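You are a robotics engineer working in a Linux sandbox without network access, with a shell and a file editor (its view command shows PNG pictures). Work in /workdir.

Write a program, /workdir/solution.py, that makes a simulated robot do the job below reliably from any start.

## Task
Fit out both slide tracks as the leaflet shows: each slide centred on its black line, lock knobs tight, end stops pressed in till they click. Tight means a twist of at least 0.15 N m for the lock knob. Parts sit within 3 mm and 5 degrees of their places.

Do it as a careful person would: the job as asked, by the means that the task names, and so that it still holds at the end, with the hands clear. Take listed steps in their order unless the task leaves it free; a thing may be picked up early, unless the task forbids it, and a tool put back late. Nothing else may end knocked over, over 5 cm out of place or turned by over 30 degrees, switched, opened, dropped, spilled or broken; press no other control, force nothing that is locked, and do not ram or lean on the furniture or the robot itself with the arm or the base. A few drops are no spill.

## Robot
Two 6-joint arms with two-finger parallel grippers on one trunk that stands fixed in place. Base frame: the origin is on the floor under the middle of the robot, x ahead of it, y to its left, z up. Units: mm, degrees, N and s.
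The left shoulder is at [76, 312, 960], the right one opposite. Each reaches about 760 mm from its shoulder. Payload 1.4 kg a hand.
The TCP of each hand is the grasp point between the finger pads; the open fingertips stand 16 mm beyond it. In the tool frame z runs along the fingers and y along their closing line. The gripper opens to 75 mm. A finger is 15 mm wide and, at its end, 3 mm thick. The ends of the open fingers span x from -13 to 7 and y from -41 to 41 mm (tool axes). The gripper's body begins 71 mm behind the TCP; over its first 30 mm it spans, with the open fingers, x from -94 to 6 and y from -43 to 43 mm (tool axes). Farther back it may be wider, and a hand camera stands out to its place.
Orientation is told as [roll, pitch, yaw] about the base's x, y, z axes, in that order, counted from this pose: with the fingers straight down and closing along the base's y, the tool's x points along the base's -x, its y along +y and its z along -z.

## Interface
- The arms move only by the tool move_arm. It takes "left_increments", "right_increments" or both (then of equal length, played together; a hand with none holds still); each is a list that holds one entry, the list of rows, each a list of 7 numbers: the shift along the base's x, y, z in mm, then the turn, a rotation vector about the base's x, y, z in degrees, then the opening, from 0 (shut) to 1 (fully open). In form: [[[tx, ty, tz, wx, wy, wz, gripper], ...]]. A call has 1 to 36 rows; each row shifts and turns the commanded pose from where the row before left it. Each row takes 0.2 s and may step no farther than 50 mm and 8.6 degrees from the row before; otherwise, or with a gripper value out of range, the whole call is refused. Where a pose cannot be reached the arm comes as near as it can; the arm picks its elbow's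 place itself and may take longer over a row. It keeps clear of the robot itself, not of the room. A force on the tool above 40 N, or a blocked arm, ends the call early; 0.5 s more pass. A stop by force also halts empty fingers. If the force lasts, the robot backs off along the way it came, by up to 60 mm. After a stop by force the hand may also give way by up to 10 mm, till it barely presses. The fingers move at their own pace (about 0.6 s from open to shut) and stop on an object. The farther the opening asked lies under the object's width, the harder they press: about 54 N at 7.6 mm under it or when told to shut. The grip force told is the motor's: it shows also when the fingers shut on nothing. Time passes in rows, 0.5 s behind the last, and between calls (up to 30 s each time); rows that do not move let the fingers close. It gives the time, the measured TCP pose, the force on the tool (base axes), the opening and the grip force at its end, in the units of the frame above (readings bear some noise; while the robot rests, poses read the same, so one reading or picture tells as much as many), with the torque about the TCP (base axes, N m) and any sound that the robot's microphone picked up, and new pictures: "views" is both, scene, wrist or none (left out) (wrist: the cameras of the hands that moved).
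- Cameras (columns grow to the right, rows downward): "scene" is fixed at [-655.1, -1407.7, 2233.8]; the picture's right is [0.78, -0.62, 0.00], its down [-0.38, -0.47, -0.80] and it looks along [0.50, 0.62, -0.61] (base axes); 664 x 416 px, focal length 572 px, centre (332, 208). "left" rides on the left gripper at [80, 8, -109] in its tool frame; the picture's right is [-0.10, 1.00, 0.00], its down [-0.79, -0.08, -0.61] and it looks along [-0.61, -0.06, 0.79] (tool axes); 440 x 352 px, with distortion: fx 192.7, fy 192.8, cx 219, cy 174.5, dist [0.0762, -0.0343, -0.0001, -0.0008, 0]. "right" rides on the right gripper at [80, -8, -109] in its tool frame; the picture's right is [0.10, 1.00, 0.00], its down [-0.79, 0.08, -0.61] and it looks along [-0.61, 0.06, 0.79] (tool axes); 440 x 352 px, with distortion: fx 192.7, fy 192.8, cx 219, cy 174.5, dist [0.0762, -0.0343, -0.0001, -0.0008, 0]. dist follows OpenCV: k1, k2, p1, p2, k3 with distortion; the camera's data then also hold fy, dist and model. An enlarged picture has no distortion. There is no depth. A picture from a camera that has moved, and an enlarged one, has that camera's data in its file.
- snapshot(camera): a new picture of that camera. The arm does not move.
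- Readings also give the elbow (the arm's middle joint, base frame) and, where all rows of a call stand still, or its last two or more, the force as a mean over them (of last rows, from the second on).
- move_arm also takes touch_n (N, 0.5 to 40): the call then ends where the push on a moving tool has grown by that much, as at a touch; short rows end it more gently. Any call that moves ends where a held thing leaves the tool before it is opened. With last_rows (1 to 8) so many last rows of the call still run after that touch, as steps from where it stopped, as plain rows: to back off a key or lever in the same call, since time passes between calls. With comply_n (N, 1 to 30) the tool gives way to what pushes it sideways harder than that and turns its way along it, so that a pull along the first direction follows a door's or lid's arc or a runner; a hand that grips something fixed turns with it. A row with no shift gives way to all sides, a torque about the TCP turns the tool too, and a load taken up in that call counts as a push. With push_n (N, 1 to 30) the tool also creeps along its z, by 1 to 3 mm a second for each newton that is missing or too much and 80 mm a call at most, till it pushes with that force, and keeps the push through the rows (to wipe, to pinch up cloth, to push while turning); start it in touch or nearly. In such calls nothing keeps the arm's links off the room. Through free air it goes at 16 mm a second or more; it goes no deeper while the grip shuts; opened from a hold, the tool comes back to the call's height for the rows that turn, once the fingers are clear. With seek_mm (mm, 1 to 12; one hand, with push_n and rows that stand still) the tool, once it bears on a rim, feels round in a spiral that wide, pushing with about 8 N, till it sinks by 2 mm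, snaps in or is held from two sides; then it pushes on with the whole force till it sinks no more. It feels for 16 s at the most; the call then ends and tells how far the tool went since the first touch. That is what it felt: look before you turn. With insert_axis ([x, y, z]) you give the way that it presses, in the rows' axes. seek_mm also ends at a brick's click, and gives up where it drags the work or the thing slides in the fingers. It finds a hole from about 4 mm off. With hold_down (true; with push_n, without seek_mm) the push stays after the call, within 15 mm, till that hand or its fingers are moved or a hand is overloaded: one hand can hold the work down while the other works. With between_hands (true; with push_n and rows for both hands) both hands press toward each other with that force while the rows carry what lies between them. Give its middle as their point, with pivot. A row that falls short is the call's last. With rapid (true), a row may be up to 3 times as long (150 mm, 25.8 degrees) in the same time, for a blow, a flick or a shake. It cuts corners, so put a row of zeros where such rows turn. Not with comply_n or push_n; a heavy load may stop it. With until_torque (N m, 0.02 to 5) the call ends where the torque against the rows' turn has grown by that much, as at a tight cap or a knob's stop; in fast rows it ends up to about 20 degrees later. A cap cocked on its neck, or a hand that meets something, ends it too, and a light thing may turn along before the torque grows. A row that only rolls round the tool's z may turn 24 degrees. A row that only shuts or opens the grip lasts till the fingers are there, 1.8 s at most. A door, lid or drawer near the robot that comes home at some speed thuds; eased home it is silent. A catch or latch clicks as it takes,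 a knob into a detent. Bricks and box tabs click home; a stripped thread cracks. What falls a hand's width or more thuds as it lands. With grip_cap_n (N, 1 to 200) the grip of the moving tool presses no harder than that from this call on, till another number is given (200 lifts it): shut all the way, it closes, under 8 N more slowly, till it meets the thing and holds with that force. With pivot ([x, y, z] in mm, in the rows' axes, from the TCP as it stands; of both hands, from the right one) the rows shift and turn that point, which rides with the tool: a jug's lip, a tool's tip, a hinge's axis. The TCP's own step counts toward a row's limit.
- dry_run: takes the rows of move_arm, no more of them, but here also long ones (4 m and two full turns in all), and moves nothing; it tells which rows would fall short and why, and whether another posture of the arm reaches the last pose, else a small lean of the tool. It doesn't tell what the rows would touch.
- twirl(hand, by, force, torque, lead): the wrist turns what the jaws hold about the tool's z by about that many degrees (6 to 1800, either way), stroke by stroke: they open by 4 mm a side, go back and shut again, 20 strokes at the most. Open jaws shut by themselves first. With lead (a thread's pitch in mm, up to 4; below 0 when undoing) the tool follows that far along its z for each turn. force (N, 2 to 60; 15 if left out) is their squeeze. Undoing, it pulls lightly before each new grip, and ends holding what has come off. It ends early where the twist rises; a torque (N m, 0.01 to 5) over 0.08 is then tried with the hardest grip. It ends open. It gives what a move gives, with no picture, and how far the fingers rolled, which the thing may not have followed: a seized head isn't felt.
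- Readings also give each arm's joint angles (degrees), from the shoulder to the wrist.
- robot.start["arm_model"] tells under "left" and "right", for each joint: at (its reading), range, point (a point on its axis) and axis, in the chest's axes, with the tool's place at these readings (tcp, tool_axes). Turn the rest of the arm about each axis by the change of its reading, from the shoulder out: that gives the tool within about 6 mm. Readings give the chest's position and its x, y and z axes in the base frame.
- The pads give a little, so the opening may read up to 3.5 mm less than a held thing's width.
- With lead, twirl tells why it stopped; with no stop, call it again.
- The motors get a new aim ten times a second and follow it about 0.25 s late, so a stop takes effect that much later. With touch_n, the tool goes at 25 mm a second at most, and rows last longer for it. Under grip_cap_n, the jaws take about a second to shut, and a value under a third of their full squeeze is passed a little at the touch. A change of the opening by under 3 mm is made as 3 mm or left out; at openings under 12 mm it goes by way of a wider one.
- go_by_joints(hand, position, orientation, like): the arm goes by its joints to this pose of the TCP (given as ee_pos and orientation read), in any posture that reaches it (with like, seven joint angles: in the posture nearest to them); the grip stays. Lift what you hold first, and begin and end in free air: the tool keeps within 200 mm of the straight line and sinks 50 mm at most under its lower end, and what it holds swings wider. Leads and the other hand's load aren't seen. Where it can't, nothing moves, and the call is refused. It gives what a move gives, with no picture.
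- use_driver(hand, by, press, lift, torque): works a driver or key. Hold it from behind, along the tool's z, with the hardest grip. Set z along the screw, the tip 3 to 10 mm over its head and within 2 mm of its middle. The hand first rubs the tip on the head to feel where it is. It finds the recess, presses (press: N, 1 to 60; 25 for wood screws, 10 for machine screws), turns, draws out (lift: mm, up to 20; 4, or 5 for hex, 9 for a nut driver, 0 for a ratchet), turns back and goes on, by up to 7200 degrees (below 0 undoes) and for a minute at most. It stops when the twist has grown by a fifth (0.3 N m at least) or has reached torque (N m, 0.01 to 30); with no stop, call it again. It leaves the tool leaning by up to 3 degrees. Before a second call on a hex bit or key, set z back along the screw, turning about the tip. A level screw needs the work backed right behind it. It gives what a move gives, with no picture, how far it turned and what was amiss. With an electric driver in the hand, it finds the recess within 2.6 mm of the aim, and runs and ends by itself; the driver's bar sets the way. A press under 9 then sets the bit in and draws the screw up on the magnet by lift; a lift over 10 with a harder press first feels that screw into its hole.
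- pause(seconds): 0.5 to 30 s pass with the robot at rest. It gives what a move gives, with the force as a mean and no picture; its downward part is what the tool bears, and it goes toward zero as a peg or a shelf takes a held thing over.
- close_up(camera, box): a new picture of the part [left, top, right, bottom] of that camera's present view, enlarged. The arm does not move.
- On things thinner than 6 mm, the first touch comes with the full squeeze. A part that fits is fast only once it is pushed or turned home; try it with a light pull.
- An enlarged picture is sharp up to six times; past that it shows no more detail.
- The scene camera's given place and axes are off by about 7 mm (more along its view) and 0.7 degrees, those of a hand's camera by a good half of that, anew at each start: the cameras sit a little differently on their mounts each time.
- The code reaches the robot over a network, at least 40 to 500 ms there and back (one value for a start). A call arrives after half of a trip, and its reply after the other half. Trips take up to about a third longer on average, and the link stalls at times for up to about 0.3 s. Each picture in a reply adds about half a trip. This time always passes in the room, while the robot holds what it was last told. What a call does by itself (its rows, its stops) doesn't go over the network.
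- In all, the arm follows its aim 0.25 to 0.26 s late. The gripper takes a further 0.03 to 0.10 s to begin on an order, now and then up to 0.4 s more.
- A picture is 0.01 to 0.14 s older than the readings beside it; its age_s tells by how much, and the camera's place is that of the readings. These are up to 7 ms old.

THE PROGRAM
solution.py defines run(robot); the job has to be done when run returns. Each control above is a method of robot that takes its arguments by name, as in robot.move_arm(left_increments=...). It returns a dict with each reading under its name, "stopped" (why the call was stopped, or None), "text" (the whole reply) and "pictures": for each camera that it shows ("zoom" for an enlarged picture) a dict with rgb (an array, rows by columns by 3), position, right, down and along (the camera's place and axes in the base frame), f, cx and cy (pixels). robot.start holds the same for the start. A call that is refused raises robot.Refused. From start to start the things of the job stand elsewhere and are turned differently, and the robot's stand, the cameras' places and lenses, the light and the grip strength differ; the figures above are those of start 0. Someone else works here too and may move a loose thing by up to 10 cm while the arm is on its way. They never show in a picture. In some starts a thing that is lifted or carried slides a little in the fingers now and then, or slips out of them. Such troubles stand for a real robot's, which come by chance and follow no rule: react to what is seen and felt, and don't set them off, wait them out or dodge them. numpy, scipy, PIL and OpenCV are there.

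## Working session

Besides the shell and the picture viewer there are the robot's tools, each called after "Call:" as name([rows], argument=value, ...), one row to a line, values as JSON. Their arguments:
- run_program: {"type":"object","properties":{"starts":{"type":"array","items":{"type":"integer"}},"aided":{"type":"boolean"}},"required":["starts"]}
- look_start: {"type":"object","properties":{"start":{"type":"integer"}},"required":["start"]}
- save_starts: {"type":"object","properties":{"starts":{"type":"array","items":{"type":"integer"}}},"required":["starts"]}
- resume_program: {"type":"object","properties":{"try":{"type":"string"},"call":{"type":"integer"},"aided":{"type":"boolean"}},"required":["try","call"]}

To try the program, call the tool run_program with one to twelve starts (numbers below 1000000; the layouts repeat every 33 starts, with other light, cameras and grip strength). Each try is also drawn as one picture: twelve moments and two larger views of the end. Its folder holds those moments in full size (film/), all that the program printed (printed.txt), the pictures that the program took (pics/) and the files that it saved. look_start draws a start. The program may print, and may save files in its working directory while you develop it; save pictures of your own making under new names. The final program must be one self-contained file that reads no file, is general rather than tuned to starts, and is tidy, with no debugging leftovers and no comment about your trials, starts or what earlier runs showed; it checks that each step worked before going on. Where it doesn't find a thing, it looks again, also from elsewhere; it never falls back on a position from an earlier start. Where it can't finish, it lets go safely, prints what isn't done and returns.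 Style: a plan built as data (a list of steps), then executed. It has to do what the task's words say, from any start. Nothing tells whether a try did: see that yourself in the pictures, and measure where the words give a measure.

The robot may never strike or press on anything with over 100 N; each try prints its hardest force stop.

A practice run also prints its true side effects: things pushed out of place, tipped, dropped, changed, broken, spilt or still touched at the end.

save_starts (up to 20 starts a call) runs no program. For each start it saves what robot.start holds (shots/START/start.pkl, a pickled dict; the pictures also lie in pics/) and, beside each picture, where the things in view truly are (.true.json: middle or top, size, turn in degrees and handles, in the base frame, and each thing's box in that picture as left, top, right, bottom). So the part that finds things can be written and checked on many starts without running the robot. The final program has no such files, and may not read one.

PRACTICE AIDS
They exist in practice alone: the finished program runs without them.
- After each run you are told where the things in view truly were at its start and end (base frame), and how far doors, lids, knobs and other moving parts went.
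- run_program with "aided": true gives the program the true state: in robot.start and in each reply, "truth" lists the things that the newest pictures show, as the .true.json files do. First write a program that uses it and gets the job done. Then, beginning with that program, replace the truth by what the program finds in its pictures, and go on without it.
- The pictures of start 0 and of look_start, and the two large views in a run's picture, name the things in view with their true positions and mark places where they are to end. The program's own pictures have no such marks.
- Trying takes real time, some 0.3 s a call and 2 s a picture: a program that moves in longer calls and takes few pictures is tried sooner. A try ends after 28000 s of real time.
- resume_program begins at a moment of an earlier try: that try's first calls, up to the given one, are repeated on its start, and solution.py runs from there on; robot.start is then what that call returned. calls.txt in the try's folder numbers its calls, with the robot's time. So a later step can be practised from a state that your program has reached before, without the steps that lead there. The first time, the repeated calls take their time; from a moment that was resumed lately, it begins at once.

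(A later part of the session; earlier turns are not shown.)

```bash
cd /workdir && ls && ls src exp runs && wc -l src/*.py exp/*.py && cat runs/008_start1/dev.txt | head -200
```

```text
build.sh
exp
old
pics
runs
shots
solution.py
src
start0
tmp
exp:
dev.py
e1.py
e2.py
e3.py
e4.py
h.py
s1.py

runs:
002_start1
003_start1
004_start4
005_start2
006_start2
007_start0
007_start1
007_start2
007_start3
007_start4
007_start5
007_start6
007_start7
007_start8
007_start9
008_start1

src:
a_geom.py
b_vision.py
c_models.py
d_arm.py
e_bench.py
  127 src/a_geom.py
  289 src/b_vision.py
  127 src/c_models.py
  218 src/d_arm.py
  355 src/e_bench.py
   65 exp/dev.py
   32 exp/e1.py
   31 exp/e2.py
   34 exp/e3.py
   17 exp/e4.py
   52 exp/h.py
    8 exp/s1.py
 1355 total
   0  calibrate right { [real 0]
   2   drive -> True r t3.0 n1 q[20.  5. 85. 80.  0. 20.] dq[ 0.1   0.28 -0.35  0.34  0.21  0.23] dp[0.1 0.1 0.1] at[ 326.5 -186.9 1039.3] F[-0.1, -0.6, -1.5] gap75.0
   3    grip 0 -> True gap 0.0 force 42.8 at[ 326.6 -187.1 1042. ]
   4    >> close_up {'2.22 times; it has an f, cx and cy of its own': ''}
   5    grip 75.00 -> True gap 75.0 force 0.0 at[ 326.4 -187.5 1042.1]
   6    >> close_up {'2.22 times; it has an f, cx and cy of its own': ''}
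   6   find_fingers  -> True [ 2.66 -1.87  0.03 -0.15  0.45 -0.04]
   7   grip 0 -> True gap 0.0 force 42.5 at[ 326.5 -188.  1042.1]
   8   >> close_up {'1.00 times; it has an f, cx and cy of its own': ''}
   8   note right Fit(0.86,1239,[ 95.3 -71.3 515.3][ -96.3 -102.2  -50.6]) -> None mend at tool [-0.   -0.   -0.01  0.   -0.    0.  ]
   9   drive -> True r t19.2 n1 q[ 35.  16. 112.  14.   6. -75.] dq[ 0.18  0.14  0.09  0.13  0.04 -0.1 ] dp[-1.4  0.7 -1.9] at[-84.3 -34.1 179.7] F[0.7, 0.2, 1.4] gap0.0
  10   >> close_up {'1.00 times; it has an f, cx and cy of its own': ''}
  10   note right Fit(0.92,964,[  36.1 -133.3  287.8][  43.2 -130.9  -58.6]) -> None mend at tool [-0.03 -0.09 -0.09 -0.    0.01 -0.03]
  10   see_leaflet -> None 2.83 [223.7  15.  -11.7][ 0.1 -0.   1.8]
  11   drive -> True r t27.9 n1 q[ 11.  21. 104.  13. -17.  80.] dq[-0.02 -0.09  0.29 -0.24  0.16  0.04] dp[-0.2 -0.7 -0.6] at[-35.4 -76.6 201.9] F[-3.2, 0.5, 0.5] gap0.0
  12   >> close_up {'1.00 times; it has an f, cx and cy of its own': ''}
  12   note right Fit(0.87,905,[-106.7 -147.5  262.4][-142.2  -17.6  -71.3]) -> None mend at tool [-0.02  0.3  -0.27 -0.03  0.06  0.06]
  12   see_leaflet -> None 3.94 [222.   22.4 -10.3][ 0.  -0.1  1.2]
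  13   drive -> True r t33.6 n1 q[46. 52. 55. 42.  9. 71.] dq[ 0.18 -0.18  0.2  -0.47 -0.05 -0.23] dp[-0.8  2.1  1.5] at[-105.2  194.4  146.1] F[-3.4, -4.9, -1.6] gap0.0
  14   >> close_up {'1.00 times; it has an f, cx and cy of its own': ''}
  14   note right Fit(0.91,1047,[-205.6   20.   303.3][-114.5  -62.3  -69. ]) -> None mend at tool [ 0.02 -0.42 -0.21 -0.04  0.06 -0.03]
  14   see_leaflet -> None 3.94 [222.   22.4 -10.3][ 0.  -0.1  1.2]
  15   drive -> True r t41.7 n1 q[ 44.  58.  53.  67.  20. -84.] dq[-0.14  0.19 -1.03  0.53 -0.2  -0.03] dp[1.9 0.8 2.6] at[-77.   22.6 103.2] F[-3.9, -2.3, 0.3] gap0.0
  16   >> close_up {'1.00 times; it has an f, cx and cy of its own': ''}
  16   note right Fit(0.92,821,[ -36.7 -102.3  214.7][-62.7 163.6  28.9]) -> None mend at tool [-0.13  0.98  0.05  0.14 -0.   -0.06]
  16   see_leaflet -> None 3.94 [222.   22.4 -10.3][ 0.  -0.1  1.2]
  17   drive -> True r t47.4 n1 q[  5.  52.  60.  40. -21. -65.] dq[ 0.04  0.3  -0.27  0.39  0.08  0.22] dp[-1.   0.2 -2.1] at[  69.8 -181.2  112.2] F[2.4, 0.8, 0.3] gap0.0
  18   >> close_up {'1.00 times; it has an f, cx and cy of its own': ''}
  18   note right Fit(0.88,1092,[145.4  -3.8 303.3][  -2.7 -130.5  -82.7]) -> None mend at tool [-0.28  0.35 -0.15 -0.05  0.08  0.03]
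  18   see_leaflet -> None 3.94 [222.   22.4 -10.3][ 0.  -0.1  1.2]
  19   drive -> True r t53.6 n1 q[  6.  49.  60.  67. -22.  49.] dq[-0.03  0.13  0.41  0.18 -0.19 -0.12] dp[-2.6 -0.1 -2.5] at[ -57.9 -108.7  140.9] F[-1.1, -0.5, -1.8] gap0.0
  20   >> close_up {'1.00 times; it has an f, cx and cy of its own': ''}
  20   note right Fit(0.91,1015,[  62.8 -103.5  279.1][-146.5  -62.2  -41.1]) -> None mend at tool [ 0.74 -1.11 -0.02 -0.1  -0.12 -0.17]
  20   see_leaflet -> None 3.94 [222.   22.4 -10.3][ 0.  -0.1  1.2]
  21   drive -> True r t58.0 n1 q[ 47.  23. 110.  16.  21.  54.] dq[-0.1  -0.28 -0.59  0.42  0.    0.21] dp[2.3 1.4 4.8] at[-180.5   63.6  112.7] F[2.2, 2.2, 0.3] gap0.0
  22   >> close_up {'1.00 times; it has an f, cx and cy of its own': ''}
  22   note right Fit(0.74,1200,[-79.1 -49.2 340. ][-91.  -71.5 -69.6]) -> None mend at tool [ 0.5  -0.04 -0.19 -0.02 -0.02  0.02]
  22   see_leaflet -> None 3.94 [222.   22.4 -10.3][ 0.  -0.1  1.2]
  22  } -> None [  0.27   0.2    0.84  -2.58   0.26   1.6  -13.8  -13.64  -6.17  -0.08  -0.11   1.09  -0.35   0.06  -1.19  -0.11  -0.     0.06] deck [548.  -50.7 741.2][0.  0.  1.4]
  22  survey right { [real 58]
  23   drive -> True r t64.0 n1 q[ -2.  32.  77.  68. -11.   8.] dq[ 0.06  0.31  0.1  -0.07  0.01  0.18] dp[-0.4  0.6 -2.4] at[-117.2 -230.8  174. ] F[-5.4, 0.4, -1.3] gap0.0
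  24   >> close_up {'1.00 times; it has an f, cx and cy of its own': ''}
  24   note right Fit(0.90,1247,[197.9 -80.5 358.9][-113.3  -95.1  -49.5]) -> None mend at tool [ 0.54  0.75  0.06  0.06 -0.08  0.08]
  25    >> close_up {'5.86 times; it has an f, cx and cy of its own': ''}
  25    match -> Fit(0.00,0,[  56. -296.  -12.][0. 0. 0.]) snap slide
  25    match -> Fit(0.00,0,[  56. -296.  -12.][0. 0. 0.]) hinge car
  25    match -> Fit(0.89,236,[  76.4 -298.   -13. ][ -0.1   0.  103.6]) red eye slide
  25    match -> Fit(0.00,0,[  70.  -296.     0.8][ 0. 90.  0.]) lock knob
  25   identify right [  56. -296.    4.] False -> <red eye slide [  76.4 -298.   -13. ][ -0.   -0.  103.6]> 
  26    >> close_up {'4.13 times; it has an f, cx and cy of its own': ''}
  26    match -> Fit(0.00,0,[ -48. -392.  -12.][0. 0. 0.]) snap slide
  26    match -> Fit(0.00,0,[ -48. -392.  -12.][0. 0. 0.]) hinge car
  26    match -> Fit(0.83,338,[ -31.7 -405.7  -13.4][  0.4  -0.2 147.1]) green eye slide
  26    match -> Fit(0.00,0,[ -34.  -392.     0.8][ 0. 90.  0.]) lock knob
  26   identify right [ -48. -392.    4.] False -> <green eye slide [ -31.6 -405.8  -13.4][  0.    0.  147.1]> 
  27    >> close_up {'2.63 times; it has an f, cx and cy of its own': ''}
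  27    match -> Fit(0.46,198,[-169.  -334.5  -12. ][ 0.1  0.  22.7]) snap slide
  27    match -> Fit(0.82,440,[-155.2 -329.1  -12.7][ 0.   0.4 22.5]) hinge car
  27    match -> Fit(0.00,0,[-154.  -340.     0.8][ 0. 90.  0.]) lock knob
  27   identify right [-168. -340.    4.] False -> <hinge car [-155.  -329.1  -12.7][-0.   0.  22.5]> 
  28    >> close_up {'3.30 times; it has an f, cx and cy of its own': ''}
  28    match -> Fit(0.44,264,[-157.7 -160.1  -13.8][ 0.5  0.2 42.7]) snap slide
  28    match -> Fit(0.84,424,[-169.  -170.7  -12.4][ 0.1  0.4 42.6]) hinge car
  28   identify right [-156. -156.    4.] False -> <hinge car [-168.8 -170.6  -12.4][ 0.  -0.  42.6]> 
  29    >> close_up {'2.60 times; it has an f, cx and cy of its own': ''}
  29    match -> Fit(0.73,260,[-145.7 -409.3  -12.4][ 0.1 -0.  40.1]) snap slide
  29    match -> Fit(0.00,0,[-138.  -396.     0.8][ 0. 90.  0.]) lock knob
  29   identify right [-152. -396.    4.] False -> <snap slide [-145.7 -409.3  -12.4][-0.  -0.  40.1]> 
  30    >> close_up {'3.51 times; it has an f, cx and cy of its own': ''}
  30    match -> Fit(0.42,261,[-86.5  94.2  -0.1][ 0.  -0.1 -0. ]) snap slide
  30    match -> Fit(0.00,0,[-62.  120.   12.8][ 0. 90.  0.]) lock knob
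  30   identify right [-76. 120.   4.] False -> None 
  31    >> close_up {'5.60 times; it has an f, cx and cy of its own': ''}
  31    match -> Fit(0.00,0,[ 24. -40.   0.][0. 0. 0.]) snap slide
  31    match -> Fit(0.00,0,[ 38.  -40.   12.8][ 0. 90.  0.]) lock knob
  31   identify right [ 24. -40.   4.] False -> None 
  32    >> close_up {'5.83 times; it has an f, cx and cy of its own': ''}
  32    match -> Fit(0.00,0,[  24. -116.    0.][0. 0. 0.]) snap slide
  32    match -> Fit(0.00,0,[  38.  -116.    12.8][ 0. 90.  0.]) lock knob
  32   identify right [  24. -116.    4.] False -> None 
  33    >> close_up {'5.29 times; it has an f, cx and cy of its own': ''}
  33    match -> Fit(0.00,0,[24. 32.  0.][0. 0. 0.]) snap slide
  33    match -> Fit(0.00,0,[38.  32.  12.8][ 0. 90.  0.]) lock knob
  33   identify right [24. 32.  4.] False -> None 
  34    >> close_up {'4.94 times; it has an f, cx and cy of its own': ''}
  34    match -> Fit(0.00,0,[ 24. 108.   0.][0. 0. 0.]) snap slide
  34    match -> Fit(0.62,56,[ 39.3 121.9  13.7][ 65.8  51.3 -88.1]) lock knob
  34   identify right [ 24. 108.   4.] False -> <lock knob [ 39.3 121.9  13.7][ 65.9  51.2 -87.9]> 
  35    >> close_up {'4.66 times; it has an f, cx and cy of its own': ''}
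  35    match -> Fit(0.00,0,[ -68. -128.    0.][0. 0. 0.]) snap slide
  35    match -> Fit(0.00,0,[ -54.  -128.    12.8][ 0. 90.  0.]) lock knob
  35   identify right [ -68. -128.    4.] False -> None 
  36    >> close_up {'4.36 times; it has an f, cx and cy of its own': ''}
  36    match -> Fit(0.33,260,[-86.6 -33.9   0. ][ 0.   0.1 -0.1]) snap slide
  36    match -> Fit(0.00,0,[-54.  -40.   12.8][ 0. 90.  0.]) lock knob
  36   identify right [-68. -40.   4.] False -> None 
  37   drive -> True r t92.1 n1 q[ -4.  28.  93.  26.  -7. -21.] dq[ 0.03 -0.   -0.36  0.23  0.15 -0.02] dp[ 1.  -0.2  1.8] at[ -21.4 -277.3  144. ] F[4.9, 0.3, 1.0] gap0.0
  38   >> close_up {'1.00 times; it has an f, cx and cy of its own': ''}
  38   note right Fit(0.83,792,[263.9 -67.1 283.1][ -62.1 -100.9  -66. ]) -> None mend at tool [-0.2   1.19 -0.03  0.11  0.05  0.08]
  39    >> close_up {'5.91 times; it has an f, cx and cy of its own': ''}
  39    match -> Fit(0.52,249,[ 353.6 -357.6  -12.7][ 0.1 -0.  91. ]) snap slide
  39    match -> Fit(0.00,0,[ 346.  -364.     0.8][ 0. 90.  0.]) lock knob
  39   identify right [ 332. -364.    4.] False -> None 
  40    >> close_up {'3.90 times; it has an f, cx and cy of its own': ''}
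  40    match -> Fit(0.00,0,[24. 92.  0.][0. 0. 0.]) snap slide
  40    match -> Fit(0.49,55,[ 38.2 105.2  13.2][ 69.2  68.5 -70.1]) lock knob
  40   identify right [24. 92.  4.] False -> None 
  41    >> close_up {'4.28 times; it has an f, cx and cy of its own': ''}
  41    match -> Fit(0.00,0,[ 180. -432.  -12.][0. 0. 0.]) snap slide
  41    match -> Fit(0.00,0,[ 194.  -432.     0.8][ 0. 90.  0.]) lock knob
  41   identify right [ 180. -432.    4.] False -> None 
  42   drive -> True r t101.8 n1 q[-23.   3. 118.  55. -16. -11.] dq[ 0.23 -0.57  0.27 -0.08  0.11  0.09] dp[-0.4  1.   1.2] at[-261.2 -315.7  160.4] F[2.1, -1.3, -0.1] gap0.0
  43   >> close_up {'1.00 times; it has an f, cx and cy of its own': ''}
  43   note right Fit(0.89,1266,[291.7 -27.1 461.5][-112.   -89.9  -55. ]) -> None mend at tool [ 0.31  0.17  0.56 -0.04 -0.13  0.08]
  44    >> close_up {'3.72 times; it has an f, cx and cy of its own': ''}
  44    match -> Fit(0.69,77,[-137.8  147.8  -12.2][  0.1  -0.  139.2]) end stop
  44    match -> Fit(0.00,0,[-164.  108.  -12.][0. 0. 0.]) snap slide
  44    match -> Fit(0.00,0,[-150.   108.     0.8][ 0. 90.  0.]) lock knob
  44   identify right [-164.  108.    4.] False -> <end stop [-137.8  147.7  -12.2][ -0.    0.  139.2]> 
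  45    >> close_up {'4.33 times; it has an f, cx and cy of its own': ''}
  45    match -> Fit(0.80,261,[-207.8 -247.9  -11.5][ 0.1  0.1 84.4]) snap slide
  45    match -> Fit(0.00,0,[-202.  -248.     0.8][ 0. 90.  0.]) lock knob
  45   identify right [-216. -248.    4.] False -> <snap slide [-207.7 -247.9  -11.5][-0.  -0.  84.4]> 
  46    >> close_up {'5.40 times; it has an f, cx and cy of its own': ''}
  46    match -> Fit(0.00,0,[-58.   28.   12.8][ 0. 90.  0.]) lock knob
  46   identify right [-72.  28.   4.] False -> None 
  47    >> close_up {'5.51 times; it has an f, cx and cy of its own': ''}
  47    match -> Fit(0.00,0,[-106.  -152.     0.8][ 0. 90.  0.]) lock knob
  47   identify right [-120. -152.    4.] False -> None 
  48   drive -> True r t112.8 n1 q[-0. 51. 57. 37. 11. 34.] dq[ 0.06 -0.63  1.19 -1.06 -0.01  0.05] dp[-0.1  0.7  0.8] at[  82.9 -259.6  145.4] F[-3.8, -0.1, 0.2] gap0.0
  49   >> close_up {'1.00 times; it has an f, cx and cy of its own': ''}
  50    >> close_up {'5.90 times; it has an f, cx and cy of its own': ''}
  50   identify right [ 332. -320.    4.] False -> None 
  51    >> close_up {'5.92 times; it has an f, cx and cy of its own': ''}
  51   identify right [ 332. -272.    4.] False -> None 
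  51  } -> None 
  51  calibrate left { [real 127]
  52   drive -> True r t119.6 n1 q[-45. -10. 110.  70.  -0.   0.] dq[-0.14 -0.47  0.45 -0.29 -0.07  0.16] dp[-0.8  0.4 -0.3] at[-342.9 -413.2  242.1] F[1.1, 0.9, 0.6] gap0.0
  54   drive -> True l t124.0 n1 q[-20.   5.  85.  80.   1. -20.] dq[ 0.13 -0.17  0.18  0.05  0.69 -0.1 ] dp[-1.4 -1.   0.2] at[ 325.   186.  1039.4] F[-0.3, -0.2, -2.2] gap75.0
  55    grip 0 -> True gap 0.0 force 42.4 at[ 324.1  185.4 1040. ]
  56    >> close_up {'2.22 times; it has an f, cx and cy of its own': ''}
  57    grip 75.00 -> True gap 75.0 force 0.0 at[ 323.9  185.2 1040.9]
  58    >> close_up {'2.22 times; it has an f, cx and cy of its own': ''}
  58   find_fingers  -> True [ 2.37  2.43  3.02 -0.1   0.01 -0.47]
  59   grip 0 -> True gap 0.0 force 39.1 at[ 324.   185.4 1041. ]
  60   >> close_up {'1.00 times; it has an f, cx and cy of its own': ''}
  60   note left Fit(0.81,1214,[-221.5   -6.   527.9][-105.3 -100.   -37.2]) -> None mend at tool [ 0.01 -0.    0.03  0.01  0.01  0.  ]
  61   drive -> True l t138.3 n1 q[-51.   3. 116.  19. -16. -64.] dq[-0.1   0.21  0.21  0.07 -0.21 -0.01] dp[-1.   1.  -2.9] at[-228.4   31.2  200.5] F[1.6, -0.8, -0.7] gap0.0
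  62   >> close_up {'1.00 times; it has an f, cx and cy of its own': ''}
  62   note left Fit(0.88,1268,[  10.4 -124.4  394.4][-62.4 -93.3 -44.3]) -> None mend at tool [ 0.26 -0.27  0.17 -0.02 -0.03 -0.14]
  62   see_leaflet -> None 3.94 [222.   22.4 -10.3][ 0.  -0.1  1.2]
  63   drive -> True l t146.5 n1 q[-53.  46.  49.  65. -22.  42.] dq[-0.07 -0.37  0.49 -0.35  0.11  0.07] dp[-0.7 -0.5  0.6] at[-116.7   23.9  198.1] F[-3.8, 4.9, -1.6] gap0.0
  64   >> close_up {'1.00 times; it has an f, cx and cy of its own': ''}
  64   note left Fit(0.93,920,[  26.8 -118.3  334. ][-145.1   20.3  -28. ]) -> None mend at tool [-0.31 -0.1  -0.02  0.06 -0.01 -0.19]
  64   see_leaflet -> None 3.94 [222.   22.4 -10.3][ 0.  -0.1  1.2]
  65   drive -> True l t153.2 n1 q[ -4.  19. 117.   5.  19.  26.] dq[-0.02  0.39 -0.33  0.21 -0.43 -0.04] dp[ 0.7  1.  -1.5] at[-69.1 290.8  99.3] F[3.5, -0.4, -0.1] gap0.0
  66   >> close_up {'1.00 times; it has an f, cx and cy of its own': ''}
  66   note left Fit(0.82,1318,[-184.   -27.5  383.7][-98.8 -45.3 -36.6]) -> None mend at tool [ 0.09 -0.26 -0.41  0.06  0.05 -0.05]
  66   see_leaflet -> None 3.94 [222.   22.4 -10.3][ 0.  -0.1  1.2]
  67   drive -> True l t160.6 n1 q[-43.  17. 100.  39.   2.  65.] dq[ 0.28 -0.21 -0.17 -0.31  0.42  0.22] dp[ 2.2 -1.1  2.3] at[-164.3  102.9  157.7] F[0.3, 1.1, -2.3] gap0.0
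  68   >> close_up {'1.00 times; it has an f, cx and cy of its own': ''}
  68   note left Fit(0.88,1089,[ 142.2 -123.5  299.5][-129.3   33.    -6.4]) -> None mend at tool [ 0.14  0.31  0.09 -0.03 -0.03 -0.04]
  68   see_leaflet -> None 3.94 [222.   22.4 -10.3][ 0.  -0.1  1.2]
  69   drive -> True l t168.7 n1 q[-26.  44.  75.  22.  16. -55.] dq[ 0.06  0.25 -0.29 -0.12 -0.17  0.1 ] dp[ 1.9  0.2 -0.6] at[-20.6  38.8 126.6] F[-4.7, 1.0, 0.0] gap0.0
  70   >> close_up {'1.00 times; it has an f, cx and cy of its own': ''}
  70   note left Fit(0.81,899,[ 31.5 -96.  222.6][ -61.  -107.7  -23.2]) -> None mend at tool [-0.39 -0.07 -0.3   0.09  0.02 -0.07]
  70   see_leaflet -> None 3.94 [222.   22.4 -10.3][ 0.  -0.1  1.2]
  71   drive -> True l t173.5 n1 q[-48.  41.  54.  74. -20. -80.] dq[-0.29  0.32 -0.24  0.4  -0.34 -0.27] dp[-1.4 -0.4 -1.3] at[-161.3   24.5  189.4] F[-1.6, 2.2, -2.3] gap0.0
  72   >> close_up {'1.00 times; it has an f, cx and cy of its own': ''}
  72   note left Fit(0.84,1124,[-104.7  -97.   339. ][ -71.1 -116.9  -66.7]) -> None mend at tool [ 0.55  0.32 -0.51 -0.03  0.02 -0.  ]
  72   see_leaflet -> None 3.94 [222.   22.4 -10.3][ 0.  -0.1  1.2]
  73   drive -> True l t178.5 n1 q[-15.  50.  51.  70.   1.  -4.] dq[ 0.24  0.28 -0.44 -0.57  0.08 -0.1 ] dp[ 4.2  0.5 -0.7] at[-50.7 229.6 145.7] F[-4.5, 0.6, -1.1] gap0.0
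  74   >> close_up {'1.00 times; it has an f, cx and cy of its own': ''}
  74   note left Fit(0.89,1157,[-206.   -16.4  318.6][-114.6  -87.2  -31.2]) -> None mend at tool [-0.77 -0.05 -0.15 -0.04  0.05 -0.19]
  74   see_leaflet -> None 3.94 [222.   22.4 -10.3][ 0.  -0.1  1.2]
  74  } -> None [-0.39  1.11  0.25  6.13  0.17 -0.45 67.44 -9.07 35.38  0.45 -0.96 -1.54  0.54 -0.57  1.43  0.01  0.01  0.05] deck [591.3 -77.3 787.3][ 0.  0. -2.]
  74  survey left { [real 188]
  75   drive -> True l t183.5 n1 q[-31.  45.  54.  77.  -6. -51.] dq[ 0.15  0.47 -0.25  0.54  0.09  0.24] dp[-0.9  1.7 -1.9] at[-125.3  120.5  171.7] F[3.1, -1.5, 0.5] gap0.0
  76   >> close_up {'1.00 times; it has an f, cx and cy of its own': ''}
  76   note left Fit(0.85,1014,[-168.1  -41.   305.2][ -94.1 -119.4  -49.9]) -> None mend at tool [ 1.01  0.23 -0.5  -0.04 -0.13  0.09]
  77    >> close_up {'5.77 times; it has an f, cx and cy of its own': ''}
  77    match -> Fit(0.82,190,[ -2.  387.2 -11.9][ 0.2  0.4 56.8]) end stop
  77    match -> Fit(0.38,109,[-18.3 372.6   2.4][-101.7    3.6  145.3]) lock knob
  77   identify left [-16. 372.   4.] False -> <end stop [ -1.9 387.2 -11.9][ 0.  -0.  56.8]> 
  78    >> close_up {'5.91 times; it has an f, cx and cy of its own': ''}
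  78    match -> Fit(0.62,159,[ 91.5 412.9  -0.4][ 13.6  88.9 -13.6]) lock knob
  78   identify left [ 76. 408.   4.] False -> <lock knob [ 91.5 412.9  -0.4][ 13.6  88.9 -13.7]> 
  79    >> close_up {'4.95 times; it has an f, cx and cy of its own': ''}
  79    match -> Fit(0.65,185,[-70.1 306.9 -11.5][ 0.2  0.  31.5]) end stop
  79   identify left [-84. 292.   4.] False -> <end stop [-70.1 306.9 -11.5][-0.  -0.  31.5]> 
  80    >> close_up {'5.63 times; it has an f, cx and cy of its own': ''}
  80    match -> Fit(0.00,0,[-28. 268. -12.][0. 0. 0.]) end stop
  80   identify left [-28. 268.   4.] False -> None 
  81    >> close_up {'3.49 times; it has an f, cx and cy of its own': ''}
  81   identify left [  24. -112.    4.] False -> None 
  82    >> close_up {'4.64 times; it has an f, cx and cy of its own': ''}
  82   identify left [-76. 128.   4.] False -> None 
  83    >> close_up {'4.32 times; it has an f, cx and cy of its own': ''}
  83   identify left [ 24. -32.   4.] False -> None 
  84    >> close_up {'5.03 times; it has an f, cx and cy of its own': ''}
```

```bash
cd /workdir && cat src/a_geom.py src/b_vision.py
```

```text
"""Fits out two slide tracks with end stops, slides and lock knobs, as the leaflet shows.

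All places are in the board's frame: origin in the middle of its top, y along the tracks toward the lettering,
z up. Each arm learns its own errors from pictures of the board, and every part is located in the hand's camera
before it is gripped, while it is held and after it is let go. Units: mm, degrees, N.
"""
import itertools
import math
from dataclasses import dataclass, field

import cv2
import numpy as np
from scipy.spatial import ConvexHull
from scipy.spatial.transform import Rotation


# ---------------------------------------------------------------- frames and the arm's kinematics

X, Y, Z = np.eye(3)
inv = np.linalg.inv
norm = np.linalg.norm


def unit(vector):
    return np.asarray(vector, float) / norm(vector)


def rot(vector):
    return cv2.Rodrigues(np.radians(np.asarray(vector, float)))[0]


def rotvec(matrix):
    return Rotation.from_matrix(matrix[:3, :3]).as_rotvec(degrees=True)


def pose(position=(0, 0, 0), rotation=None):
    frame = np.eye(4)
    frame[:3, 3] = position
    if rotation is not None:
        frame[:3, :3] = rotation
    return frame


def turn(axis, degrees):
    """Frames turned about the x, y or z axis (0, 1, 2)."""
    angle = np.radians(degrees)
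    frames = np.tile(np.eye(4), np.shape(angle) + (1, 1))
    a, b = (axis + 1) % 3, (axis + 2) % 3
    frames[..., a, a] = frames[..., b, b] = np.cos(angle)
    frames[..., b, a] = np.sin(angle)
    frames[..., a, b] = -np.sin(angle)
    return frames


def apply(frame, points):
    points = np.asarray(points, float)
    shift = frame[..., None, :3, 3] if points.ndim > 1 else frame[..., :3, 3]
    return points @ frame[..., :3, :3].swapaxes(-1, -2) + shift


def nudged(frame, step):
    """The frame shifted and turned in its own axes."""
    return frame @ pose(step[:3], rot(step[3:]))


def offset(frame, other):
    """The step, in the frame's axes, that takes it to the other one."""
    change = inv(frame) @ other
    return np.concatenate([change[:3, 3], rotvec(change)])


def difference(frame, other):
    """The shift and the turn, in the outer axes, that take a frame to the other one."""
    return np.concatenate([other[:3, 3] - frame[:3, 3], rotvec(other[:3, :3] @ frame[:3, :3].T)])


def turn_between(a, b):
    """The shortest rotation that takes direction a to direction b."""
    axis = np.cross(unit(a), unit(b))
    sine = norm(axis)
    return np.eye(3) if sine < 1e-9 else rot(axis / sine * math.degrees(math.atan2(sine, unit(a) @ unit(b))))


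def heading(vector):
    return math.degrees(math.atan2(vector[1], vector[0]))


TOOL_DOWN = turn(1, 180.0)
SHOULDER = {"left": pose([60, 300, 960]), "right": pose([60, -300, 960])}
SHOULDER_OUT, UPPER_ARM, FOREARM, ELBOW_BEND, WRIST = 20.0, 264.0, 252.2, 13.76, 73.4
WRIST_IN_TOOL = np.array([-44.0, 0.0, -166.9])
LINKS = [(2, pose(), 0.0), (1, pose(X * SHOULDER_OUT), 0.0), (1, pose(Z * UPPER_ARM), -ELBOW_BEND),
         (1, pose(Z * FOREARM), ELBOW_BEND), (0, pose(Z * WRIST), 0.0), (2, pose(), 0.0)]
JOINT_LOW = np.array([-148.0, -88.0, 2.0, -88.0, -88.0, -118.0])
JOINT_HIGH = np.array([148.0, 118.0, 175.0, 88.0, 88.0, 118.0])


def link_frames(joints):
    """The frames behind the six joints and then the tool's, in the shoulder's frame."""
    frames = [pose()]
    for k, (axis, shift, bend) in enumerate(LINKS):
        frames.append(frames[-1] @ shift @ turn(axis, joints[..., k] + bend))
    return frames[1:] + [frames[-1] @ pose(-WRIST_IN_TOOL)]


def joints_for(tool):
    """The joint angles for tool poses in the shoulder's frame; not a number beyond the arm's length."""
    x, y, z = np.moveaxis(apply(tool, WRIST_IN_TOOL), -1, 0)
    swing = np.arctan2(y, x)
    local = turn(2, -np.degrees(swing)) @ tool
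    pitch = np.arctan2(local[..., 0, 2], local[..., 2, 2]) % (2 * np.pi)
    side = -np.arcsin(np.clip(local[..., 1, 2], -1, 1))
    roll = np.arctan2(local[..., 1, 0], local[..., 1, 1])
    out, up = np.hypot(x, y) - SHOULDER_OUT - WRIST * np.sin(pitch), z - WRIST * np.cos(pitch)
    cosine = (out ** 2 + up ** 2 - UPPER_ARM ** 2 - FOREARM ** 2) / (2 * UPPER_ARM * FOREARM)
    bend = np.arccos(np.where(np.abs(cosine) <= 1, cosine, np.nan))
    shoulder = np.arctan2(out, up) - np.arctan2(FOREARM * np.sin(bend), UPPER_ARM + FOREARM * cosine)
    elbow = bend + math.radians(ELBOW_BEND)
    return np.degrees(np.stack([swing, shoulder, elbow, pitch - shoulder - elbow, side, roll], axis=-1))


def tool_jacobian(joints):
    """Shift and turn of the tool, in the shoulder's axes, for one degree of each joint."""
    frames = link_frames(joints)
    axes = np.array([frame[:3, axis] for frame, (axis, _, _) in zip(frames, LINKS)])
    levers = frames[-1][:3, 3] - np.array([frame[:3, 3] for frame in frames[:-1]])
    return np.hstack([np.radians(np.cross(axes, levers)), axes]).T


# ---------------------------------------------------------------- shapes and their edges

class Solid:
    """A convex body: its bounding planes and its edges (start, end, two face normals, rounding, outline side)."""

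    def __init__(self, corners, edges=(), rounding=0.0):
        self.corners = np.asarray(corners, float)
        self.planes = np.unique(ConvexHull(self.corners).equations.round(5), axis=0)
        self.edges = edges
        self.rounding = rounding


def prism(outline, z0, z1, rounding=0.0):
    """An upright prism over a counter-clockwise outline."""
    low = np.array([[x, y, z0] for x, y in outline], float)
    high = low + Z * (z1 - z0)
    out = [unit(np.cross(low[(i + 1) % len(low)] - low[i], Z)) for i in range(len(low))]
    edges = []
    for i in range(len(low)):
        j = (i + 1) % len(low)
        edges += [(low[i], low[j], out[i], -Z, rounding, 0), (high[i], high[j], out[i], Z, rounding, 0),
                  (low[j], high[j], out[i], out[j], rounding, 0)]
    return Solid(np.vstack([low, high]), edges, rounding)


def box(x0, x1, y0, y1, z0, z1, rounding=0.0):
    (x0, x1), (y0, y1) = sorted((x0, x1)), sorted((y0, y1))
    return prism([(x0, y0), (x1, y0), (x1, y1), (x0, y1)], z0, z1, rounding)


def ring(centre, radius, a=X, b=Y, count=16):
    angles = np.linspace(0, 2 * np.pi, count, endpoint=False)[:, None]
    return np.asarray(centre, float) + radius / math.cos(math.pi / count) * (np.cos(angles) * a + np.sin(angles) * b)


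def stroke(start, end, normal=Z):
    return np.asarray(start, float), np.asarray(end, float), normal, normal, 0.0, 0


def drawn(loop, normal):
    """The edges of a closed line on a flat face."""
    return [stroke(a, b, normal) for a, b in zip(loop, np.roll(loop, -1, axis=0))]


def cylinder(x, y, radius, z0, z1):
    low, high = np.array([x, y, z0], float), np.array([x, y, z1], float)
    count = 16 if radius < 6 else 28
    edges = drawn(ring(low, radius, count=count), -Z) + drawn(ring(high, radius, count=count), Z)
    edges += [(low, high, X, X, radius, side) for side in (1, -1)]
    return Solid(np.vstack([ring(low, 0.98 * radius), ring(high, 0.98 * radius)]), edges)


def plain(solid):
    """The solid without edges: it only hides what is behind it."""
    return Solid(solid.corners)


class Shape:
    """A union of solids, with points strung along the edges that a camera can see."""

    def __init__(self, solids, lines=(), spacing=1.5):
        self.solids = solids
        self.corners = np.vstack([solid.corners for solid in solids])
        self.middle = (self.corners.min(0) + self.corners.max(0)) / 2
        self.planes = np.vstack([solid.planes for solid in solids])
        self.first_plane = np.cumsum([0] + [len(solid.planes) for solid in solids[:-1]])
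        self.slack = np.concatenate([np.full(len(s.planes), 0.15 + 0.4 * s.rounding) for s in solids])
        edges = [edge for solid in solids for edge in solid.edges] + list(lines)
        if edges:
            self.string_points(edges, spacing)

    def string_points(self, edges, spacing):
        start, end, first, second, rounding, side = (np.array(column, float) for column in zip(*edges))
        counts = np.maximum(1, norm(end - start, axis=1) // spacing).astype(int)
        edge = np.repeat(np.arange(len(counts)), counts)
        share = np.concatenate([(np.arange(count) + 0.5) / count for count in counts])
        points = start[edge] + share[:, None] * (end - start)[edge]
        across, outward = 0.4 * (first - second)[edge], 0.4 * (first + second)[edge]
        sharp = norm(across, axis=1) > 0.01
        seam = sharp & (self.contains(points + across) | self.contains(points - across)) & ~self.contains(points + outward)
        edge, self.points = edge[~seam], points[~seam]
        self.tangents = ((end - start) / norm(end - start, axis=1)[:, None])[edge]
        self.first, self.second, self.rounding, self.side = first[edge], second[edge], rounding[edge], side[edge]

    def contains(self, points):
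        height = points @ self.planes[:, :3].T + self.planes[:, 3]
        return np.maximum.reduceat(height, self.first_plane, axis=1).min(1) < 0

    def hides(self, points, eye):
        """Which points the shape covers as seen from the eye (all in the shape's axes)."""
        here = points @ self.planes[:, :3].T + self.planes[:, 3] + self.slack
        rise = self.planes[:, :3] @ eye + self.planes[:, 3] + self.slack - here
        crossing = -here / np.where(np.abs(rise) < 1e-9, 1e-9, rise)
        enter = np.maximum.reduceat(np.where(rise < 0, crossing, 0.0), self.first_plane, axis=1)
        leave = np.minimum.reduceat(np.where(rise >= 0, crossing, 1.0), self.first_plane, axis=1)
        return (np.maximum(enter, 0) < np.minimum(leave, 1)).any(1)

    def seen_from(self, eye):
        """The visible edge points, moved onto the rounded outline, and their directions."""
        ray = self.points - eye
        outward = self.first + self.second
        aside = np.cross(self.tangents, ray)
        aside /= norm(aside, axis=1)[:, None] + 1e-9
        round_side = self.side != 0
        aside *= np.where(round_side, self.side, np.sign((aside * outward).sum(1)))[:, None]
        on_outline = round_side | ((self.first * ray).sum(1) * (self.second * ray).sum(1) < 0)
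        bulge = np.where(on_outline[:, None], aside, outward / math.sqrt(2)) - outward * ~round_side[:, None]
        points = self.points + self.rounding[:, None] * bulge
        visible = ~self.hides(points, eye)
        return points[visible], self.tangents[visible]


# ---------------------------------------------------------------- pictures, and fitting shapes to them

FULL_PICTURE = (0, 0, 440, 352)


class View:
    """An undistorted picture. Covers are (shape, pose in the camera) pairs that may stand in front of things."""

    BINS = 8

    def __init__(self, picture, covers=()):
        self.rgb = np.ascontiguousarray(picture["rgb"], np.uint8)
        self.f = float(picture["f"])
        self.centre = np.array([picture["cx"], picture["cy"]], float) - 0.5
        self.size = np.array(self.rgb.shape[1::-1])
        self.covers = list(covers)
        smooth = cv2.GaussianBlur(np.sqrt(self.rgb.astype(np.float32) + 12) * 22, (0, 0), 0.8)
        self.gx = cv2.Scharr(smooth, cv2.CV_32F, 1, 0) / 32
        self.gy = cv2.Scharr(smooth, cv2.CV_32F, 0, 1) / 32
        self.slope = np.sqrt((self.gx ** 2 + self.gy ** 2).sum(2))
        self.grain = max(0.5, float(np.percentile(self.slope, 30)) * 1.15)
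        self.responses = {}

    def project(self, points):
        return points[..., :2] / np.maximum(points[..., 2:], 1.0) * self.f + self.centre

    def ray(self, pixel):
        return np.append((np.asarray(pixel) - self.centre) / self.f, 1.0)

    def shows(self, points, covers=()):
        """Which points (camera axes) are in the picture and not covered."""
        pixels = self.project(points)
        shown = (points[:, 2] > 15) & (pixels > 2).all(1) & (pixels < self.size - 3).all(1)
        for shape, frame in self.covers + list(covers):
            back = inv(frame)
            shown[shown] = ~shape.hides(apply(back, points[shown]), back[:3, 3])
        return shown

    def silhouette(self, placed):
        """A mask of the pixels that these (shape, pose in the camera) pairs fill."""
        mask = np.zeros(self.rgb.shape[:2], np.uint8)
        for shape, frame in placed:
            for solid in shape.solids:
                corners = apply(frame, solid.corners)
                if corners[:, 2].max() > 15:
                    cv2.fillConvexPoly(mask, cv2.convexHull(self.project(corners).round().astype(np.int32)), 1)
        return mask

    def outline(self, shape, frame, covers=()):
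        """The visible edge points of a shape at this pose in the camera: in its axes, as pixels, and their normals."""
        points, tangents = shape.seen_from(inv(frame)[:3, 3])
        placed = apply(frame, points)
        pixels = self.project(placed)
        along = self.project(placed + 0.1 * tangents @ frame[:3, :3].T) - pixels
        length = norm(along, axis=1)
        keep = self.shows(placed, covers) & (length * placed[:, 2] > 0.025 * self.f)
        return points[keep], pixels[keep], along[keep, ::-1] * [1, -1] / length[keep, None]

    def edges_near(self, pixels, normals, reach):
        """Offsets along each normal at which the picture has an edge of that direction, and their clearness."""
        steps = np.arange(-reach - 1, reach + 2, dtype=np.float32)
        grid = (pixels[:, None] + steps[None, :, None] * normals[:, None]).astype(np.float32)
        gx, gy = (cv2.remap(g, grid, None, cv2.INTER_CUBIC) for g in (self.gx, self.gy))
        nx, ny = normals[:, None, None, 0], normals[:, None, None, 1]
        across = norm(gx * nx + gy * ny, axis=2)
        along = norm(gx * ny - gy * nx, axis=2)[:, 1:-1]
        before, here, after = across[:, :-2], across[:, 1:-1], across[:, 2:]
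        peak = (here > before) & (here >= after) & (here > 2.2 * along)
        offsets = steps[1:-1] + 0.5 * (after - before) / np.maximum(2 * here - before - after, 1e-6) * peak
        return offsets, peak * np.clip((here / self.grain - 2) / 4, 0, 1)

    def response(self, shrink):
        """For each edge direction, a shrunken map of how near a clear edge of that direction is."""
        if shrink not in self.responses:
            maps = []
            for angle in np.arange(self.BINS) * np.pi / self.BINS:
                across = norm(self.gx * math.cos(angle) + self.gy * math.sin(angle), axis=2)
                along = norm(self.gy * math.cos(angle) - self.gx * math.sin(angle), axis=2)
                clear = np.clip(((across - 1.7 * along) / self.grain - 1.5) / 5, 0, 1).astype(np.float32)
                clear = cv2.dilate(clear, np.ones((shrink | 1, shrink | 1), np.uint8))
                maps.append(cv2.GaussianBlur(clear, (0, 0), 0.6 * shrink)[::shrink, ::shrink])
            maps = np.array(maps)
            self.responses[shrink] = maps - 0.6 * maps.mean(0)
        return self.responses[shrink]

    def best_swing(self, shape, frame, reach, covers=(), shrink=3):
        """The swing about the camera, of up to reach pixels, that brings a shape onto most edges; and its score."""
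        _, pixels, normals = self.outline(shape, frame, covers)
        count = len(pixels)
        if count < 12:
            return pose(), 0.0
        pixels, normals = pixels[::1 + count // 220], normals[::1 + count // 220]
        maps, reach = self.response(shrink), int(reach / shrink) + 1
        rows, columns = maps.shape[1:]
        bins = np.round(np.arctan2(normals[:, 1], normals[:, 0]) * self.BINS / np.pi).astype(int) % self.BINS
        total = np.zeros((2 * reach + 1, 2 * reach + 1), np.float32)
        for (u, v), k in zip((np.round(pixels / shrink).astype(int) - reach).tolist(), bins.tolist()):
            u0, v0, u1, v1 = max(u, 0), max(v, 0), min(u + 2 * reach + 1, columns), min(v + 2 * reach + 1, rows)
            total[v0 - v:v1 - v, u0 - u:u1 - u] += maps[k, v0:v1, u0:u1]
        shift = (np.array(np.unravel_index(total.argmax(), total.shape))[::-1] - reach) * shrink
        middle = pixels.mean(0)
        swing = turn_between(self.ray(middle), self.ray(middle + shift))
        return pose(rotation=swing), float(total.max()) / len(pixels) * count ** 0.3

    def colour_share(self, mask, colour):
        """The share of the masked pixels that have this colour."""
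        hue, saturation, value = cv2.cvtColor(self.rgb, cv2.COLOR_RGB2HSV)[mask > 0].astype(float).T
        if not len(hue):
            return 0.0
        if colour == "black":
            return float(np.mean(value < 0.62 * np.percentile(self.rgb.max(2), 65)))
        if colour == "pale":
            return float(np.mean((saturation < 100) & (value > 0.3 * np.median(self.rgb.max(2)))))
        middle, width, least = {"yellow": (24, 9, 140), "red": (178, 10, 105), "green": (70, 22, 80)}[colour]
        return float(np.mean((np.abs((hue - middle + 90) % 180 - 90) <= width) & (saturation > least)))


@dataclass
class Fit:
    frame: np.ndarray
    score: float = 0.0
    count: int = 0
    information: np.ndarray = field(default_factory=lambda: np.zeros((6, 6)))

    @property
    def merit(self):
        return (self.score - 0.3) * self.count ** 0.4


def spread(shift, angle, axes=np.eye(3)):
    """The covariance of a pose with these standard errors along and about the given axes."""
    both = np.kron(np.eye(2), axes)
    return both @ np.diag(np.concatenate([np.broadcast_to(shift, 3), np.broadcast_to(angle, 3)]) ** 2.0) @ both.T


def carried(frame, covariance):
    """A pose's covariance in a frame's own axes, told in the outer ones."""
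    adjoint = np.kron(np.eye(2), frame[:3, :3])
    adjoint[:3, 3:] = np.radians(np.cross(frame[:3, 3], frame[:3, :3].T).T)
    return adjoint @ covariance @ adjoint.T


def fit_shape(views, shape, frame, covariance, reaches=(8, 5, 3, 2), anchor=None, covers=()):
    """Refines a shape's pose in the camera so that its edges lie on those of the pictures (all from one place).

    The covariance, in the shape's axes, ties the pose to the anchor. The score is the share of the outline that
    found an edge.
    """
    anchor, prior = frame if anchor is None else anchor, inv(covariance)
    for reach in reaches:
        found = []
        for view in views:
            points, pixels, normals = view.outline(shape, frame, covers)
            if len(points):
                offsets, clearness = view.edges_near(pixels, normals, reach)
                targets = offsets + ((pixels - view.centre) * normals).sum(1)[:, None]
                found.append((points, normals * view.f, targets, clearness))
        if sum(len(item[0]) for item in found) < 12:
            return Fit(frame)
        points, normals, targets, clearness = (np.concatenate(column) for column in zip(*found))
        rows = np.arange(len(points))
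        for width in np.geomspace(0.8 * reach, max(0.7, 0.25 * reach), 5):
            placed = apply(frame, points)
            reading = (placed[:, :2] * normals).sum(1) / placed[:, 2]
            misses = targets - reading[:, None]
            weights = clearness / (1 + (misses / width) ** 2) ** 2
            pick = weights.argmax(1)
            miss, weight = misses[rows, pick], weights[rows, pick] / (2 * width) ** 2
            slope = (np.column_stack([normals, -reading]) / placed[:, 2:]) @ frame[:3, :3]
            jacobian = np.hstack([slope, np.radians(np.cross(points, slope))])
            information = (jacobian.T * weight) @ jacobian
            pull = (jacobian.T * weight) @ miss + prior @ offset(frame, anchor)
            frame = nudged(frame, np.linalg.solve(information + prior, pull))
    score = np.minimum(2 * clearness[rows, pick], 1) * (np.abs(miss) < 1.5)
    return Fit(frame, float(score.mean()), len(points), information)
```

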